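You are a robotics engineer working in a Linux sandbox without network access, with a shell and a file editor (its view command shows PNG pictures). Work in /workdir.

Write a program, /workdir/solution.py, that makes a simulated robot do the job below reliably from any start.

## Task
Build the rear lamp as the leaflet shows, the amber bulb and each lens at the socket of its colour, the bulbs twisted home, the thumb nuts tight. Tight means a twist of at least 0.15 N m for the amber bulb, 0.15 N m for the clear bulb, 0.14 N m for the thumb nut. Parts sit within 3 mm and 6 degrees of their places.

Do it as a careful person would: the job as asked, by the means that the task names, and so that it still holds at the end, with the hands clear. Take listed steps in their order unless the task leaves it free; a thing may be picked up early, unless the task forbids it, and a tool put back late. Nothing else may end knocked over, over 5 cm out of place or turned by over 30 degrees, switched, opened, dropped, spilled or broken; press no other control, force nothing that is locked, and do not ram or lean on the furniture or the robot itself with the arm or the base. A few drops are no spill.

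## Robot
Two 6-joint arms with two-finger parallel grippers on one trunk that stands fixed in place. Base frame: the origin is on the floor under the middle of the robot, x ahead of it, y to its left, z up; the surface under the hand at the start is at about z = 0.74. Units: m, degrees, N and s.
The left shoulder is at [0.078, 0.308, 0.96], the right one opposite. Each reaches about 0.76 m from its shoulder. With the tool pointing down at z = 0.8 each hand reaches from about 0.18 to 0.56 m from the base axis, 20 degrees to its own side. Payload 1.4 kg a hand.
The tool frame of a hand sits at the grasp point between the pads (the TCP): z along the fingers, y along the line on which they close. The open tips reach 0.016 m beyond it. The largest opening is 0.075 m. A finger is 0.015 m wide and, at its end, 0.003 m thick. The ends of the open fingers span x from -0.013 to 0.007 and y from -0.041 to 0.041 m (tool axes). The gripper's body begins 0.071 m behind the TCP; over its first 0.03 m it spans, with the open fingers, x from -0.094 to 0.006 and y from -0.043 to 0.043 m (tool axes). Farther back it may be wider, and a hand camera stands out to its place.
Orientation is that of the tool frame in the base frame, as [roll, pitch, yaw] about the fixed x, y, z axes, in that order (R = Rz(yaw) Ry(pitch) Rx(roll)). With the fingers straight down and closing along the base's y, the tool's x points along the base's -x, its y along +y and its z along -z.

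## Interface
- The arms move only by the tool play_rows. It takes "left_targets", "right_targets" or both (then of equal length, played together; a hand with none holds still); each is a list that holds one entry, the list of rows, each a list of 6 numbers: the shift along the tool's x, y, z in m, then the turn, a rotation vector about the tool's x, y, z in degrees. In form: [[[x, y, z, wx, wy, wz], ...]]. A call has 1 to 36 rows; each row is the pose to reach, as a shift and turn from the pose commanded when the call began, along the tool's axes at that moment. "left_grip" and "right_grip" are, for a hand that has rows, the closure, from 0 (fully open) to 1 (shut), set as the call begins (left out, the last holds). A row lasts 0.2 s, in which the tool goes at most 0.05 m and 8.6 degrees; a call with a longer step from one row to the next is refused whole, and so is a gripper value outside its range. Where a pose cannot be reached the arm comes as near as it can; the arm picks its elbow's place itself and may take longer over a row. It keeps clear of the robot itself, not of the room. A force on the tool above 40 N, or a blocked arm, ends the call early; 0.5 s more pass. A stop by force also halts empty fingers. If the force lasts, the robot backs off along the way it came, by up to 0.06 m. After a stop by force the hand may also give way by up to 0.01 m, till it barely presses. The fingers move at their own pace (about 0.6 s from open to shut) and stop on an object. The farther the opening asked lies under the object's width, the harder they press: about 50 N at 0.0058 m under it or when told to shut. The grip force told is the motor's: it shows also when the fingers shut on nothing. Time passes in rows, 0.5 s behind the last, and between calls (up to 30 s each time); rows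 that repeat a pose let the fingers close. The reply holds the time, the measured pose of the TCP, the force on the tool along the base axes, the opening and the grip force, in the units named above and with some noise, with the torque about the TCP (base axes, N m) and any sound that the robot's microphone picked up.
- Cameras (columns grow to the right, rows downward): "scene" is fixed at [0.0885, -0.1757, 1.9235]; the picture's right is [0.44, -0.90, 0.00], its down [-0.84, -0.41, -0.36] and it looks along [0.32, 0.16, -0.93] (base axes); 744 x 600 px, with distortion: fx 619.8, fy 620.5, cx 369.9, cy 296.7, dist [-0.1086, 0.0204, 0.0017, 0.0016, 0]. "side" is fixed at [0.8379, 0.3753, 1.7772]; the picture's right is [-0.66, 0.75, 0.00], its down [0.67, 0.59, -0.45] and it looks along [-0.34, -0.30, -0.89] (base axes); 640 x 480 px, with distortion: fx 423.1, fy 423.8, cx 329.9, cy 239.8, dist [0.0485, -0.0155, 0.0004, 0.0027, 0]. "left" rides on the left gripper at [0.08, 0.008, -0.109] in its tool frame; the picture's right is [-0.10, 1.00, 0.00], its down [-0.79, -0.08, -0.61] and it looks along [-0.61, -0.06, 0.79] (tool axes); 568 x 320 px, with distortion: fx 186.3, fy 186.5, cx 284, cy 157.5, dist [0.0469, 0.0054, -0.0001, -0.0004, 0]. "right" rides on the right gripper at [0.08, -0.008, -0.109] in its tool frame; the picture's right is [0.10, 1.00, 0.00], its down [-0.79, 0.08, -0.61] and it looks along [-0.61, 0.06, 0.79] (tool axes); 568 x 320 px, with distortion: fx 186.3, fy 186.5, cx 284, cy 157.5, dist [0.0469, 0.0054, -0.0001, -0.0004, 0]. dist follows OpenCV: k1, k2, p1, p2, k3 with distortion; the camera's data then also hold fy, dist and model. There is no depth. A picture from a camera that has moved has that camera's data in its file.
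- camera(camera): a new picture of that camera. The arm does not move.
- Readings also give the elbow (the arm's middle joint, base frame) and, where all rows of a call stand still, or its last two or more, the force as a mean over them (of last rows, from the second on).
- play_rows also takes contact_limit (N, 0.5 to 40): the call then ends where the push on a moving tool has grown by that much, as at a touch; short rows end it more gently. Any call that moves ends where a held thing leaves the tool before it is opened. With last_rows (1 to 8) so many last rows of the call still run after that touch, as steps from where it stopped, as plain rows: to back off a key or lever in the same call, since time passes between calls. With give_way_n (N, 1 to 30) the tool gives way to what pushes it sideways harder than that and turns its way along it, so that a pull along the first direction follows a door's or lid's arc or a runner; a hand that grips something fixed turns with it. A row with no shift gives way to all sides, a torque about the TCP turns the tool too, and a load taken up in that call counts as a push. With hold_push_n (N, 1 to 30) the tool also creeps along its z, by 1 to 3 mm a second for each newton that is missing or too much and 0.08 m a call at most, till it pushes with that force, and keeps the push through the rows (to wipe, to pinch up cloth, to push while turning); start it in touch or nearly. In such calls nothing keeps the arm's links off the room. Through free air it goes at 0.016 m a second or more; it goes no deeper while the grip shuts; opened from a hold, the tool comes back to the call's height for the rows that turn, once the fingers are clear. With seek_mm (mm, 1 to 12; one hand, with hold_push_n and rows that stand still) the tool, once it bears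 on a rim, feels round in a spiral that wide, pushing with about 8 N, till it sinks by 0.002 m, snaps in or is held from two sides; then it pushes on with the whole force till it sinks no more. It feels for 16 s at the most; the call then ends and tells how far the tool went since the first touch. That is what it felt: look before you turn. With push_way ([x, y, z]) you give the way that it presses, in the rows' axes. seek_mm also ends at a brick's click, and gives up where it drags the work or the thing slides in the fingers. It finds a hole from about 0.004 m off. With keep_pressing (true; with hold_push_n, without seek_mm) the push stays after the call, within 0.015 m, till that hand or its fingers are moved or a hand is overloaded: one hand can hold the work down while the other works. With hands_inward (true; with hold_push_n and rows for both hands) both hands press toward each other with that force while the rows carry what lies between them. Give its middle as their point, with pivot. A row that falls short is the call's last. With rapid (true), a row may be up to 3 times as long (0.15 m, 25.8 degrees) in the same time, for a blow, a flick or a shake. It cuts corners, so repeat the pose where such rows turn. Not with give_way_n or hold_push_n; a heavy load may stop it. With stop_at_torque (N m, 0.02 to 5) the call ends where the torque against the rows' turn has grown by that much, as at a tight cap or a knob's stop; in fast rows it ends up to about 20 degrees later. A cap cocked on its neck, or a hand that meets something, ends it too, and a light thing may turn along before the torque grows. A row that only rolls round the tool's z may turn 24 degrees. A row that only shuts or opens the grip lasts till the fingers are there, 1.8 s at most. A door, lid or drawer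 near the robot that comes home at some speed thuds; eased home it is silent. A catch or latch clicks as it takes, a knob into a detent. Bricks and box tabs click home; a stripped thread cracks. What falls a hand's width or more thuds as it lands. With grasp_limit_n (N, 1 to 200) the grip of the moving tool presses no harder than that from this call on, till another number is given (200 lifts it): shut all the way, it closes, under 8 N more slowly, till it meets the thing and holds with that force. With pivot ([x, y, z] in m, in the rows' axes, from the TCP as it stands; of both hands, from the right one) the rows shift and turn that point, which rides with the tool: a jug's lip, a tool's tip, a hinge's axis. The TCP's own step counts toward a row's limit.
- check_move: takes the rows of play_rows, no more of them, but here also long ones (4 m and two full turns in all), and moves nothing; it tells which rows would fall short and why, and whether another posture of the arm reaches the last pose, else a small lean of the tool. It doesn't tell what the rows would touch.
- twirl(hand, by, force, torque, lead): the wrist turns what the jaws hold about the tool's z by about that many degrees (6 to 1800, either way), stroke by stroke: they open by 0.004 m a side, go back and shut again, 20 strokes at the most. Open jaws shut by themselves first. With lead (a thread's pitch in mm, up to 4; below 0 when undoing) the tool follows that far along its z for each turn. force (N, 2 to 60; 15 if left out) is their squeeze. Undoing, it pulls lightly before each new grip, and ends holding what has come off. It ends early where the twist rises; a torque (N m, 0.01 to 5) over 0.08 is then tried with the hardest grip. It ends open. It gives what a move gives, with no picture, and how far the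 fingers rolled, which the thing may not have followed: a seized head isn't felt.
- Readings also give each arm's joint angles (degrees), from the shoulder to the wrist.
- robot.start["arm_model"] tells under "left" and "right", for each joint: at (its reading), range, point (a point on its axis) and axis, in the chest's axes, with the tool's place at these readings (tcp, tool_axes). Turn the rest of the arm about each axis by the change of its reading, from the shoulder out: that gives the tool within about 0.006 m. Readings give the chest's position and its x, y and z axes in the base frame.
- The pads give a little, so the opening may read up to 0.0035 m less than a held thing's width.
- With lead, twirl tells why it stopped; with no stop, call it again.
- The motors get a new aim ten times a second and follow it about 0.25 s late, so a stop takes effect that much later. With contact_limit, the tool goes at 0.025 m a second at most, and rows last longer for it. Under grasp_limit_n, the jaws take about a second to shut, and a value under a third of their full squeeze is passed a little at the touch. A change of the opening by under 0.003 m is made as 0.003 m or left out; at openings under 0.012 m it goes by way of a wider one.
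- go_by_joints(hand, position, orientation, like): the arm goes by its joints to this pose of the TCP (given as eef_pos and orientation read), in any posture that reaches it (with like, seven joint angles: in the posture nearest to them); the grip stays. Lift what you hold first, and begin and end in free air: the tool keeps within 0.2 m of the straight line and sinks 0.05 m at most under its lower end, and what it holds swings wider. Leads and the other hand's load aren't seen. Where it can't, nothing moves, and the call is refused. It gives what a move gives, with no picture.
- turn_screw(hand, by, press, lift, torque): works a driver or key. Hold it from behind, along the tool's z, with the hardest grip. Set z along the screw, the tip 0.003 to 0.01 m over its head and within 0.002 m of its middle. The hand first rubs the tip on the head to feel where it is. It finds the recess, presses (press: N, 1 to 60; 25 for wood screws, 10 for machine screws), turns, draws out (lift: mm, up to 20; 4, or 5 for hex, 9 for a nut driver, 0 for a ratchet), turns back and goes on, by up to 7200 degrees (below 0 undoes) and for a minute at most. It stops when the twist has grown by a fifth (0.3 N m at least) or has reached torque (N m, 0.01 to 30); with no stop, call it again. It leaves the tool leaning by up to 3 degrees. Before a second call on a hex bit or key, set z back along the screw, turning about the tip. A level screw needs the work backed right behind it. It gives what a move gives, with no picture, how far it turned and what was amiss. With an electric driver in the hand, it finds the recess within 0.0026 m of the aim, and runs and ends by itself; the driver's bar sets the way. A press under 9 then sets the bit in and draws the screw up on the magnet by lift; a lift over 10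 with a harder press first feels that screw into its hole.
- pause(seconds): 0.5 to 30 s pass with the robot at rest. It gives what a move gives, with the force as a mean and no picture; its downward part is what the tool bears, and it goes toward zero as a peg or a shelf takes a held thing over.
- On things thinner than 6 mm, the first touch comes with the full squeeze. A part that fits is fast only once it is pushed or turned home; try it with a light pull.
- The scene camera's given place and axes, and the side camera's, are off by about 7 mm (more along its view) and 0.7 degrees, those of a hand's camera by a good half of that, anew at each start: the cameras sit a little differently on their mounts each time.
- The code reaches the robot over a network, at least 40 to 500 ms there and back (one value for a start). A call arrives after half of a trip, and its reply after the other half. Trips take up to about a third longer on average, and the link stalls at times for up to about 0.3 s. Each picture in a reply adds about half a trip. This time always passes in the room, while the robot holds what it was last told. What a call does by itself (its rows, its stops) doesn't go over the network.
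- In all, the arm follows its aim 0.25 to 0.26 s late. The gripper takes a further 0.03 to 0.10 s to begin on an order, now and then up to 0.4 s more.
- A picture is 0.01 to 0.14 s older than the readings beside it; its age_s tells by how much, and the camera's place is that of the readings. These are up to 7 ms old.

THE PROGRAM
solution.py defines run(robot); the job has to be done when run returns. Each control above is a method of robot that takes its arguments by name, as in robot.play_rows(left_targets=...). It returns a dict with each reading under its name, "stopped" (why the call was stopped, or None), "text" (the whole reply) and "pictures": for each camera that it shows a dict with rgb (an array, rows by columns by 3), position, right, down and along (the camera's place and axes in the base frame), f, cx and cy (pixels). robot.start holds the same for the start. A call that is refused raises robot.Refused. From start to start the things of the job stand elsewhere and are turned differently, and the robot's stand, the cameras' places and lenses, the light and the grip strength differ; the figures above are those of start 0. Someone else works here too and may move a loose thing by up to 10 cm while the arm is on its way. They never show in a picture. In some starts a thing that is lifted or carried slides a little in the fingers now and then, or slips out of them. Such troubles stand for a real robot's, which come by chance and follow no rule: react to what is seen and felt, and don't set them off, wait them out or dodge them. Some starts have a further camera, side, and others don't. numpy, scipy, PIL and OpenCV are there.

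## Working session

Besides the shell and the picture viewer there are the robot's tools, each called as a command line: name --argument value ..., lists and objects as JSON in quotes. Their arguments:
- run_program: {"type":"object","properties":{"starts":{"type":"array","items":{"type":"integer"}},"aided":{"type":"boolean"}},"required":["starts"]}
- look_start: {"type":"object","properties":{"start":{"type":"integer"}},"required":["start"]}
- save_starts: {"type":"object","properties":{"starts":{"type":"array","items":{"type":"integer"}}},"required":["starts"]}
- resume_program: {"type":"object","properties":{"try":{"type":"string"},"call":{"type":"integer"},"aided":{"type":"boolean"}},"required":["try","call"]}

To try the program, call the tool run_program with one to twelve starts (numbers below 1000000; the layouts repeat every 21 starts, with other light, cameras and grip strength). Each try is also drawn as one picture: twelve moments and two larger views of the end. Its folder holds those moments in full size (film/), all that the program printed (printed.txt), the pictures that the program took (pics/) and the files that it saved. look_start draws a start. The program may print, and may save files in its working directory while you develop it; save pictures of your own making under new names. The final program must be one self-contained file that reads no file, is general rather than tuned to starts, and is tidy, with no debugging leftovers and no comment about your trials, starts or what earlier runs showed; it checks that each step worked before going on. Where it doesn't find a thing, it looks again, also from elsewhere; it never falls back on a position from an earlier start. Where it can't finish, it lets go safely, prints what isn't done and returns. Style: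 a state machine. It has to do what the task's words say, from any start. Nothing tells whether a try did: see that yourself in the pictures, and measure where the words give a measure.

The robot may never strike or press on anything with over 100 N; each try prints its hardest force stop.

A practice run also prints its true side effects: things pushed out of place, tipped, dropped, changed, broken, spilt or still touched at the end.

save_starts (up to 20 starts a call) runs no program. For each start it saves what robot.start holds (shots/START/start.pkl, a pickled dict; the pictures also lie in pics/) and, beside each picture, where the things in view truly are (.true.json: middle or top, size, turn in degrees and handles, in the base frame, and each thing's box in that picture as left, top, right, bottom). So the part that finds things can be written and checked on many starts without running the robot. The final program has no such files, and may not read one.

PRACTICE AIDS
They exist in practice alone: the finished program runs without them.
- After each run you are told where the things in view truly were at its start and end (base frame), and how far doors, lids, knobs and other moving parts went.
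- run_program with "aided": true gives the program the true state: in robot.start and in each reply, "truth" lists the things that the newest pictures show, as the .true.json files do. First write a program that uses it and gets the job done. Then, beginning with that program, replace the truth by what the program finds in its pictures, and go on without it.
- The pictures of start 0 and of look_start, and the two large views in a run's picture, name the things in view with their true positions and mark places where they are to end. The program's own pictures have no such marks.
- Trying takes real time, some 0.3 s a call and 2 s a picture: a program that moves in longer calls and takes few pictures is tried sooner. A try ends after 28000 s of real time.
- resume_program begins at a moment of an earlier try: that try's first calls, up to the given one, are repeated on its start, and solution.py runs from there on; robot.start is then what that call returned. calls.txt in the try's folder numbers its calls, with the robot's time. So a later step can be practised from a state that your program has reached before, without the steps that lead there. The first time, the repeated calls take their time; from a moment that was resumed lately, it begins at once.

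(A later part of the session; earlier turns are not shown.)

View /workdir/v/m.jpg

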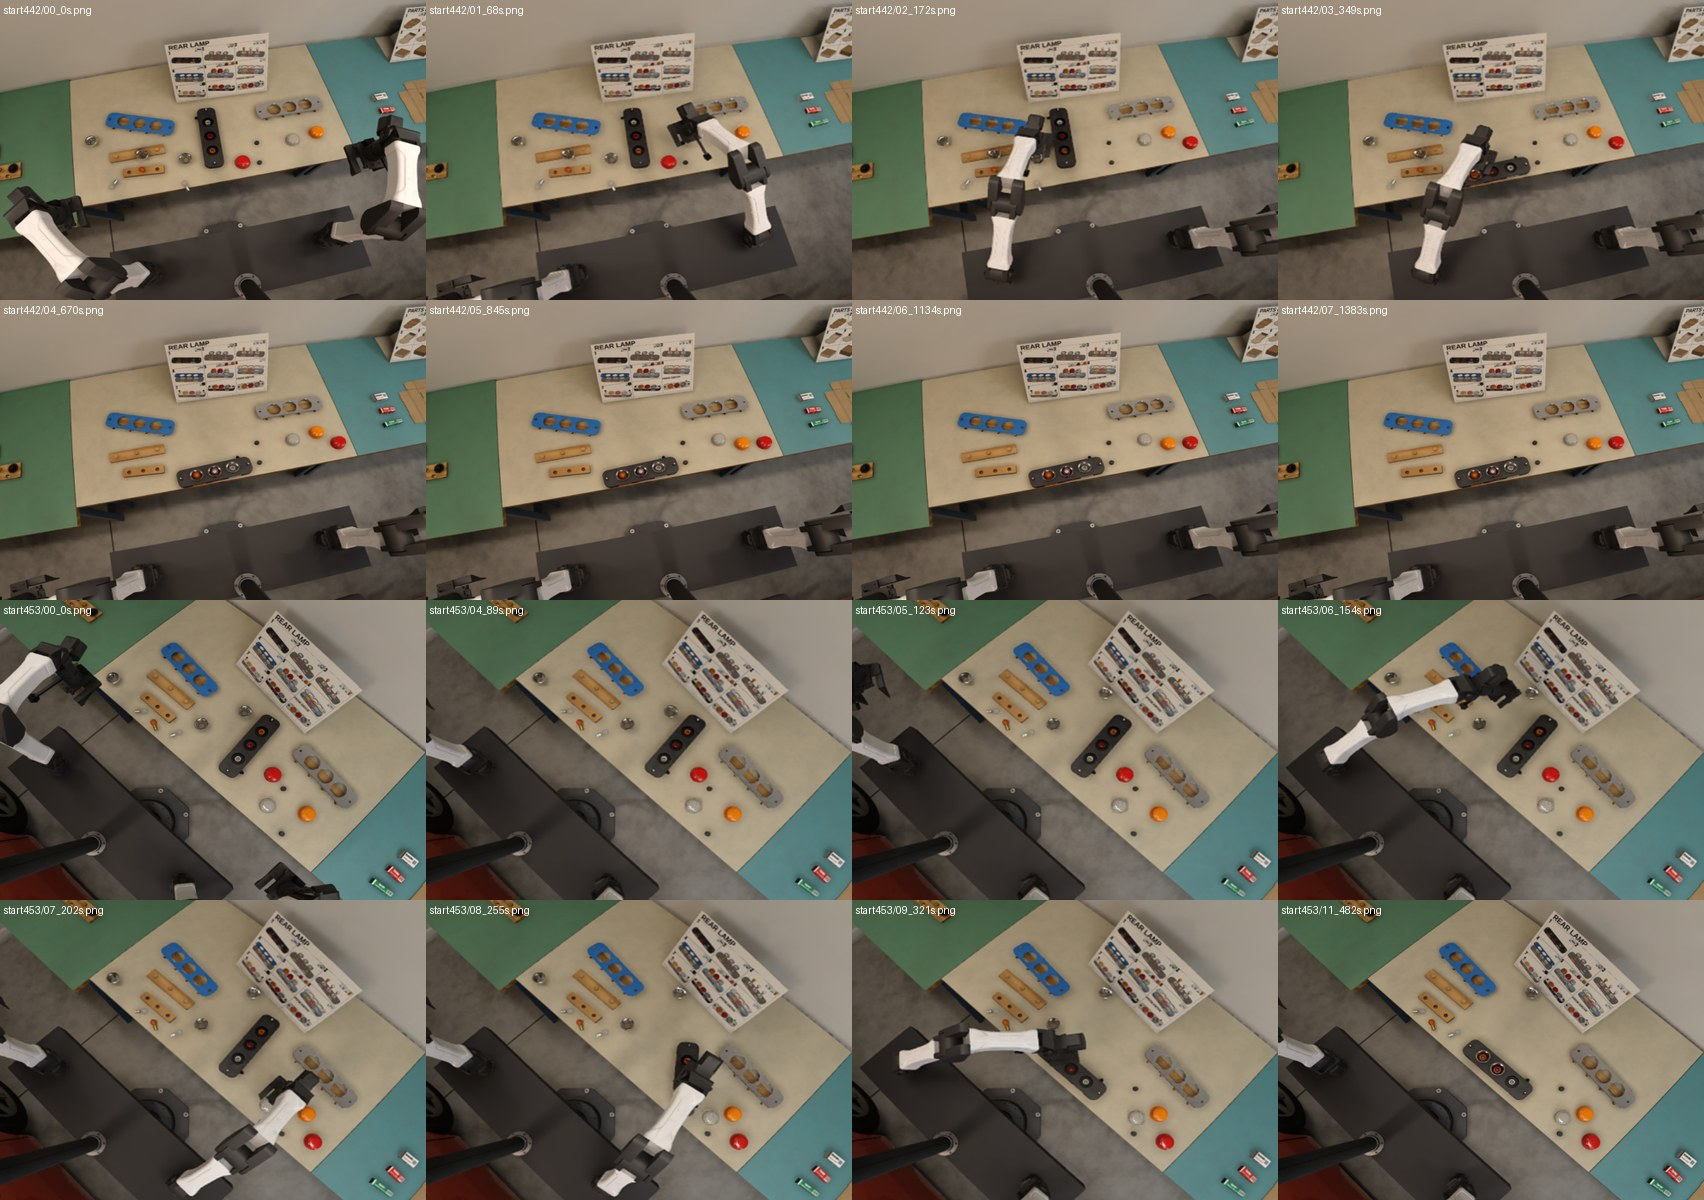

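```bash
cd /workdir; cmp solution.py solution_v14.py && echo same; wc -l solution.py; python3 -m py_compile solution.py && echo compiled; ls runs | tail -20; ls runs/099_start442 | head; ls runs/099_start442/film; grep -n "" runs/099_start442/printed.txt | head -60
```

```text
same
2822 solution.py
compiled
098_start428
098_start429
098_start430
098_start431
098_start432
098_start433
098_start434
098_start435
099_start436
099_start437
099_start438
099_start439
099_start440
099_start441
099_start442
099_start443
099_start444
099_start446
099_start453
099_start467
calls.txt
film
film.png
pics
printed.txt
solution.py
00_0s.png
01_68s.png
02_172s.png
03_349s.png
04_670s.png
05_845s.png
06_1134s.png
07_1383s.png
08_1652s.png
09_1785s.png
10_1940s.png
11_2099s.png
1:fetch: there is no way to bring the clear bulb to its seat
2:Not done: clear bulb, seal, red lens, amber lens, clear lens, bezel, thumb nut, thumb nut
```

```bash
cd /workdir; nproc; for d in runs/098_* runs/099_*; do echo "$d $(stat -c %y $d/solution.py | cut -c12-19) first_pic $(ls -tr $d/pics | head -1 | xargs -I{} stat -c %y $d/pics/{} | cut -c12-19) end $(stat -c %y $d/printed.txt | cut -c12-19) calls $(wc -l < $d/calls.txt)"; done; ls -d runs/*_start46[89] runs/*_start47[0-9] 2>/dev/null
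```

```text
2
runs/098_start424 14:14:44 first_pic 00:00:00 end 14:43:45 calls 837
runs/098_start425 14:14:45 first_pic 00:00:00 end 14:29:16 calls 507
runs/098_start426 14:14:45 first_pic 00:00:00 end 14:45:50 calls 883
runs/098_start427 14:14:31 first_pic 00:00:00 end 14:44:50 calls 817
runs/098_start428 14:14:18 first_pic 00:00:00 end 14:46:15 calls 800
runs/098_start429 14:14:43 first_pic 00:00:00 end 14:44:04 calls 909
runs/098_start430 14:14:31 first_pic 00:00:00 end 14:45:52 calls 818
runs/098_start431 14:14:17 first_pic 00:00:00 end 14:42:02 calls 831
runs/098_start432 14:14:18 first_pic 00:00:00 end 14:45:51 calls 906
runs/098_start433 14:14:29 first_pic 00:00:00 end 14:44:13 calls 827
runs/098_start434 14:14:30 first_pic 00:00:00 end 14:44:18 calls 878
runs/098_start435 14:14:18 first_pic 00:00:00 end 14:44:26 calls 799
runs/099_start436 14:52:29 first_pic 00:00:00 end 15:25:28 calls 924
runs/099_start437 14:52:30 first_pic 00:00:00 end 15:18:59 calls 779
runs/099_start438 14:52:27 first_pic 00:00:00 end 15:21:37 calls 810
runs/099_start439 14:51:59 first_pic 00:00:00 end 15:24:15 calls 870
runs/099_start440 14:52:13 first_pic 00:00:00 end 15:21:29 calls 798
runs/099_start441 14:52:27 first_pic 00:00:00 end 15:24:55 calls 902
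runs/099_start442 14:52:00 first_pic 00:00:00 end 15:18:57 calls 1106
runs/099_start443 14:52:13 first_pic 00:00:00 end 15:25:01 calls 900
runs/099_start444 14:52:12 first_pic 00:00:00 end 15:24:26 calls 845
runs/099_start446 14:51:58 first_pic 00:00:00 end 15:28:35 calls 982
runs/099_start453 14:51:59 first_pic 00:00:00 end 15:00:11 calls 226
runs/099_start467 14:52:14 first_pic 00:00:00 end 15:22:36 calls 886
```

```bash
cd /workdir; for d in runs/08[0-7]_* runs/089_* runs/09[0-4]_* runs/09[67]_*; do echo "$d $(stat -c %y $d/solution.py | cut -c12-19) $(stat -c %y $d/printed.txt | cut -c12-19) $(wc -l < $d/calls.txt)"; done 2>/dev/null | tail -40
```

```text
runs/090_start209 10:27:26 10:30:40 237
runs/091_start209 10:31:03 10:33:27 371
runs/092_start233 10:36:01 11:09:55 888
runs/092_start236 10:35:43 11:18:52 1196
runs/092_start239 10:35:31 11:09:46 837
runs/092_start240 10:35:31 11:09:15 877
runs/092_start242 10:35:31 11:09:11 836
runs/092_start243 10:35:43 11:08:07 902
runs/092_start244 10:35:59 11:10:52 874
runs/092_start245 10:36:00 11:18:48 1070
runs/092_start246 10:35:31 11:11:36 885
runs/092_start247 10:35:44 11:13:29 947
runs/092_start249 10:35:43 11:06:18 811
runs/092_start251 10:35:59 11:08:31 843
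runs/093_start254 11:26:00 12:01:42 887
runs/093_start257 11:26:00 12:02:13 890
runs/093_start261 11:26:16 12:03:31 917
runs/093_start263 11:25:46 11:57:11 806
runs/093_start264 11:25:46 12:02:56 984
runs/093_start266 11:26:14 12:01:39 897
runs/093_start267 11:26:00 11:56:22 748
runs/093_start272 11:25:46 12:05:12 893
runs/093_start278 11:25:58 11:45:47 531
runs/093_start284 11:26:16 11:58:36 859
runs/093_start287 11:25:44 12:05:27 977
runs/093_start288 11:26:14 11:57:04 786
runs/094_start294 12:35:16 13:06:38 816
runs/094_start296 12:34:51 13:06:31 850
runs/094_start297 12:35:04 13:04:58 832
runs/094_start299 12:35:05 13:10:32 1000
runs/094_start301 12:35:18 13:07:05 868
runs/094_start303 12:35:17 13:07:12 877
runs/094_start305 12:35:04 13:05:17 836
runs/094_start306 12:35:17 13:05:59 919
runs/094_start308 12:34:51 13:07:38 898
runs/094_start309 12:35:04 13:01:45 782
runs/094_start314 12:34:51 13:08:48 875
runs/094_start320 12:34:51 13:04:16 895
runs/096_start306 13:54:05 14:03:45 627
runs/097_start320 14:05:38 14:12:31 490
```

run_program --starts '[468,469,470,471,472]'

```text
start 468: the program ran to its end; ended at 1528 s after 792 calls; force stops 0; side effects: none; picture: runs/100_start468/film.png
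truly, at the start (base frame, m): lamp housing middle [0.631, -0.013, 0.764], turned -75.0 degrees; reflector bowl middle [0.551, 0.389, 0.764], turned -147.0 degrees; amber lens middle [0.416, -0.455, 0.759], turned -106.0 degrees; reflector bowl middle [0.452, 0.473, 0.756], turned -121.0 degrees; red lens middle [0.472, -0.202, 0.759], turned -94.0 degrees; reflector bowl middle [0.498, -0.079, 0.756], turned -81.0 degrees; clear lens middle [0.526, -0.382, 0.759], turned -85.0 degrees; blue seal middle [0.692, 0.356, 0.758], turned -78.0 degrees; chrome bezel middle [0.644, -0.377, 0.76], turned -88.0 degrees; amber bulb middle [0.483, 0.248, 0.751], turned -14.0 degrees; clear bulb middle [0.379, 0.124, 0.751], turned -98.0 degrees; clear bulb middle [0.433, 0.334, 0.769], turned -90.0 degrees; thumb nut middle [0.4, -0.268, 0.747], turned 23.0 degrees; thumb nut middle [0.437, -0.334, 0.747], turned -150.0 degrees; bulb block middle [0.433, 0.276, 0.748], turned -90.0 degrees; reflector block middle [0.546, 0.34, 0.747], turned -92.0 degrees
truly, at the end (base frame, m): lamp housing middle [0.465, 0.011, 0.764], turned -103.0 degrees; reflector bowl middle [0.459, 0.013, 0.764], turned 160.0 degrees; amber lens middle [0.476, 0.085, 0.791], turned -38.0 degrees; reflector bowl middle [0.476, 0.085, 0.764], turned -166.0 degrees; red lens middle [0.46, 0.013, 0.791], turned -56.0 degrees; reflector bowl middle [0.442, -0.058, 0.764], turned -73.0 degrees; clear lens middle [0.443, -0.059, 0.791], turned -58.0 degrees; blue seal middle [0.459, 0.013, 0.771], turned -103.0 degrees; chrome bezel middle [0.459, 0.013, 0.779], turned -103.0 degrees; amber bulb middle [0.475, 0.085, 0.777], turned -17.0 degrees; clear bulb middle [0.442, -0.059, 0.777], turned 102.0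 degrees; clear bulb middle [0.459, 0.013, 0.777], turned 136.0 degrees; thumb nut middle [0.49, 0.147, 0.789], turned 47.0 degrees; thumb nut middle [0.427, -0.121, 0.789], turned -131.0 degrees
The lamp is built.

start 469: the program ran to its end; ended at 1562 s after 779 calls; force stops 0; side effects: none; picture: runs/100_start469/film.png
truly, at the start (base frame, m): lamp housing middle [0.479, 0.079, 0.764], turned 126.0 degrees; reflector bowl middle [0.567, 0.587, 0.756], turned -68.0 degrees; amber lens middle [0.626, -0.423, 0.759], turned 86.0 degrees; reflector bowl middle [0.582, 0.36, 0.764], turned -109.0 degrees; red lens middle [0.564, -0.144, 0.759], turned -156.0 degrees; reflector bowl middle [0.448, 0.555, 0.756], turned 31.0 degrees; clear lens middle [0.54, -0.28, 0.759], turned -122.0 degrees; blue seal middle [0.707, 0.415, 0.758], turned -95.0 degrees; chrome bezel middle [0.688, -0.196, 0.76], turned -88.0 degrees; amber bulb middle [0.41, 0.362, 0.751], turned 33.0 degrees; clear bulb middle [0.416, 0.277, 0.751], turned 179.0 degrees; clear bulb middle [0.407, 0.466, 0.751], turned 144.0 degrees; thumb nut middle [0.44, -0.129, 0.747], turned 30.0 degrees; thumb nut middle [0.421, -0.191, 0.747], turned -100.0 degrees; bulb block middle [0.483, 0.376, 0.748], turned -90.0 degrees; reflector block middle [0.563, 0.388, 0.747], turned -81.0 degrees
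truly, at the end (base frame, m): lamp housing middle [0.436, 0.074, 0.764], turned 79.0 degrees; reflector bowl middle [0.458, 0.144, 0.764], turned -115.0 degrees; amber lens middle [0.429, 0.0, 0.791], turned 118.0 degrees; reflector bowl middle [0.428, 0.0, 0.764], turned -162.0 degrees; red lens middle [0.443, 0.072, 0.791], turned -114.0 degrees; reflector bowl middle [0.443, 0.072, 0.764], turned -31.0 degrees; clear lens middle [0.458, 0.145, 0.791], turned -75.0 degrees; blue seal middle [0.442, 0.072, 0.771], turned -102.0 degrees; chrome bezel middle [0.444, 0.073, 0.779], turned -102.0 degrees; amber bulb middle [0.428, 0.0, 0.777], turned 104.0 degrees; clear bulb middle [0.458, 0.145, 0.777], turned -32.0 degrees; clear bulb middle [0.443, 0.073, 0.777], turned -10.0 degrees; thumb nut middle [0.471, 0.208, 0.789], turned 40.0 degrees; thumb nut middle [0.416, -0.063, 0.789], turned -19.0 degrees
The lamp is built.

start 470: the program ran to its end; ended at 1578 s after 808 calls; force stops 0; side effects: none; picture: runs/100_start470/film.png
truly, at the start (base frame, m): lamp housing middle [0.454, -0.03, 0.764], turned 34.0 degrees; reflector bowl middle [0.698, 0.28, 0.756], turned 114.0 degrees; amber lens middle [0.456, -0.45, 0.759], turned -179.0 degrees; reflector bowl middle [0.48, 0.3, 0.764], turned -88.0 degrees; red lens middle [0.481, -0.248, 0.759], turned 154.0 degrees; reflector bowl middle [0.332, 0.337, 0.756], turned 37.0 degrees; clear lens middle [0.45, -0.355, 0.759], turned -77.0 degrees; blue seal middle [0.585, 0.369, 0.758], turned -85.0 degrees; chrome bezel middle [0.605, -0.386, 0.76], turned -92.0 degrees; amber bulb middle [0.325, 0.154, 0.751], turned 91.0 degrees; clear bulb middle [0.408, 0.172, 0.751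], turned 20.0 degrees; clear bulb middle [0.408, 0.363, 0.769], turned -87.0 degrees; thumb nut middle [0.361, -0.19, 0.747], turned 123.0 degrees; thumb nut middle [0.348, -0.441, 0.747], turned -50.0 degrees; bulb block middle [0.411, 0.305, 0.748], turned -87.0 degrees; reflector block middle [0.48, 0.3, 0.747], turned -88.0 degrees
truly, at the end (base frame, m): lamp housing middle [0.412, 0.004, 0.764], turned 54.0 degrees; reflector bowl middle [0.373, -0.06, 0.764], turned 68.0 degrees; amber lens middle [0.374, -0.061, 0.791], turned -146.0 degrees; reflector bowl middle [0.417, 0.0, 0.764], turned -166.0 degrees; red lens middle [0.417, -0.001, 0.791], turned 147.0 degrees; reflector bowl middle [0.461, 0.059, 0.764], turned 40.0 degrees; clear lens middle [0.461, 0.059, 0.791], turned -63.0 degrees; blue seal middle [0.417, -0.001, 0.771], turned -126.0 degrees; chrome bezel middle [0.418, -0.001, 0.779], turned -126.0 degrees; amber bulb middle [0.374, -0.06, 0.777], turned 19.0 degrees; clear bulb middle [0.461, 0.06, 0.777], turned 50.0 degrees; clear bulb middle [0.418, 0.0, 0.777], turned 56.0 degrees; thumb nut middle [0.336, -0.112, 0.789], turned 125.0 degrees; thumb nut middle [0.499, 0.111, 0.789], turned 127.0 degrees
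fetch: the amber lens is not where it was
The lamp is built.

start 471: the program ran to its end; ended at 1765 s after 916 calls; force stops 0; side effects: none; picture: runs/100_start471/film.png
truly, at the start (base frame, m): lamp housing middle [0.581, 0.001, 0.764], turned -93.0 degrees; reflector bowl middle [0.588, 0.503, 0.756], turned -58.0 degrees; amber lens middle [0.485, -0.482, 0.759], turned 52.0 degrees; reflector bowl middle [0.459, 0.037, 0.756], turned 105.0 degrees; red lens middle [0.579, -0.24, 0.759], turned -80.0 degrees; reflector bowl middle [0.725, 0.129, 0.756], turned 21.0 degrees; clear lens middle [0.545, -0.365, 0.759], turned -118.0 degrees; blue seal middle [0.71, 0.34, 0.758], turned -96.0 degrees; chrome bezel middle [0.73, -0.377, 0.76], turned -94.0 degrees; amber bulb middle [0.417, 0.343, 0.751], turned -117.0 degrees; clear bulb middle [0.459, 0.12, 0.751], turned -177.0 degrees; clear bulb middle [0.487, 0.445, 0.751], turned -49.0 degrees; thumb nut middle [0.438, -0.185, 0.747], turned 118.0 degrees; thumb nut middle [0.437, -0.255, 0.747], turned 46.0 degrees; bulb block middle [0.483, 0.276, 0.748], turned -90.0 degrees; reflector block middle [0.578, 0.306, 0.747], turned -90.0 degrees
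truly, at the end (base frame, m): lamp housing middle [0.449, -0.026, 0.764], turned -87.0 degrees; reflector bowl middle [0.446, -0.1, 0.764], turned -96.0 degrees; amber lens middle [0.438, 0.048, 0.791], turned 114.0 degrees; reflector bowl middle [0.438, 0.048, 0.764], turned 92.0 degrees; red lens middle [0.443, -0.026, 0.791], turned -59.0 degrees; reflector bowl middle [0.442, -0.026, 0.764], turned 12.0 degrees; clear lens middle [0.447, -0.1, 0.791], turned -96.0 degrees; blue seal middle [0.442, -0.026, 0.771], turned -87.0 degrees; chrome bezel middle [0.443, -0.026, 0.779], turned -87.0 degrees; amber bulb middle [0.438, 0.047, 0.777], turned 116.0 degrees; clear bulb middle [0.446, -0.101, 0.777], turned 98.0 degrees; clear bulb middle [0.442, -0.027, 0.777], turned -41.0 degrees; thumb nut middle [0.434, 0.111, 0.789], turned 176.0 degrees; thumb nut middle [0.45, -0.165, 0.789], turned 69.0 degrees
fit: the reflector does not go in
The lamp is built.

start 472: the program ran to its end; ended at 1775 s after 808 calls; force stops 0; side effects: none; picture: runs/100_start472/film.png
truly, at the start (base frame, m): lamp housing middle [0.582, -0.115, 0.764], turned -102.0 degrees; reflector bowl middle [0.477, 0.173, 0.764], turned 1.0 degrees; amber lens middle [0.394, -0.452, 0.759], turned -86.0 degrees; reflector bowl middle [0.475, 0.405, 0.756], turned -147.0 degrees; red lens middle [0.472, -0.343, 0.759], turned -86.0 degrees; reflector bowl middle [0.353, -0.174, 0.756], turned -147.0 degrees; clear lens middle [0.478, -0.441, 0.759], turned -90.0 degrees; blue seal middle [0.605, 0.237, 0.758], turned -103.0 degrees; chrome bezel middle [0.573, -0.462, 0.76], turned -91.0 degrees; amber bulb middle [0.318, 0.113, 0.751], turned -141.0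 degrees; clear bulb middle [0.431, -0.107, 0.751], turned -78.0 degrees; clear bulb middle [0.335, 0.195, 0.751], turned -95.0 degrees; thumb nut middle [0.441, -0.202, 0.747], turned -151.0 degrees; thumb nut middle [0.359, -0.519, 0.747], turned -124.0 degrees; bulb block middle [0.383, 0.176, 0.748], turned -90.0 degrees; reflector block middle [0.475, 0.21, 0.747], turned -92.0 degrees
truly, at the end (base frame, m): lamp housing middle [0.472, -0.054, 0.764], turned -67.0 degrees; reflector bowl middle [0.466, -0.057, 0.764], turned -22.0 degrees; amber lens middle [0.437, 0.011, 0.791], turned 34.0 degrees; reflector bowl middle [0.436, 0.011, 0.764], turned -161.0 degrees; red lens middle [0.466, -0.056, 0.791], turned -95.0 degrees; clear lens middle [0.495, -0.124, 0.791], turned -37.0 degrees; blue seal middle [0.466, -0.057, 0.771], turned -67.0 degrees; chrome bezel middle [0.466, -0.056, 0.779], turned -67.0 degrees; amber bulb middle [0.437, 0.011, 0.777], turned -42.0 degrees; clear bulb middle [0.466, -0.057, 0.777], turned 178.0 degrees; clear bulb middle [0.494, -0.125, 0.777], turned 117.0 degrees; thumb nut middle [0.412, 0.07, 0.789], turned -136.0 degrees; thumb nut middle [0.519, -0.184, 0.789], turned 177.0 degrees
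The lamp is built.
```

```bash
cd /workdir; cmp solution.py runs/100_start472/solution.py && echo same; ls runs/100_start472/film
```

```text
same
00_0s.png
01_48s.png
02_96s.png
03_145s.png
04_259s.png
05_410s.png
06_640s.png
07_843s.png
08_1044s.png
09_1223s.png
10_1510s.png
11_1775s.png
```

View /workdir/runs/100_start472/film.png

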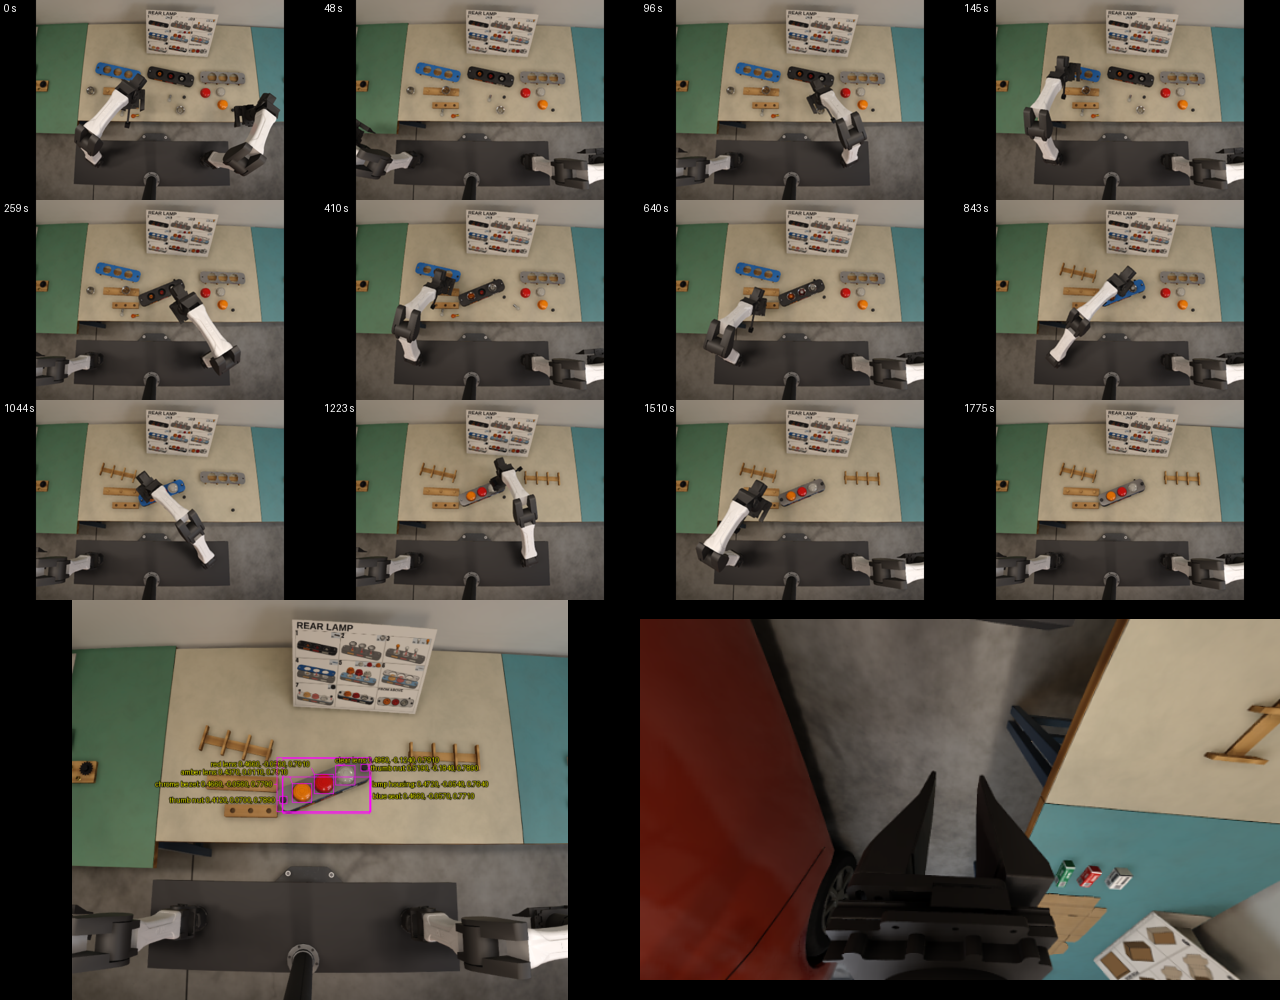

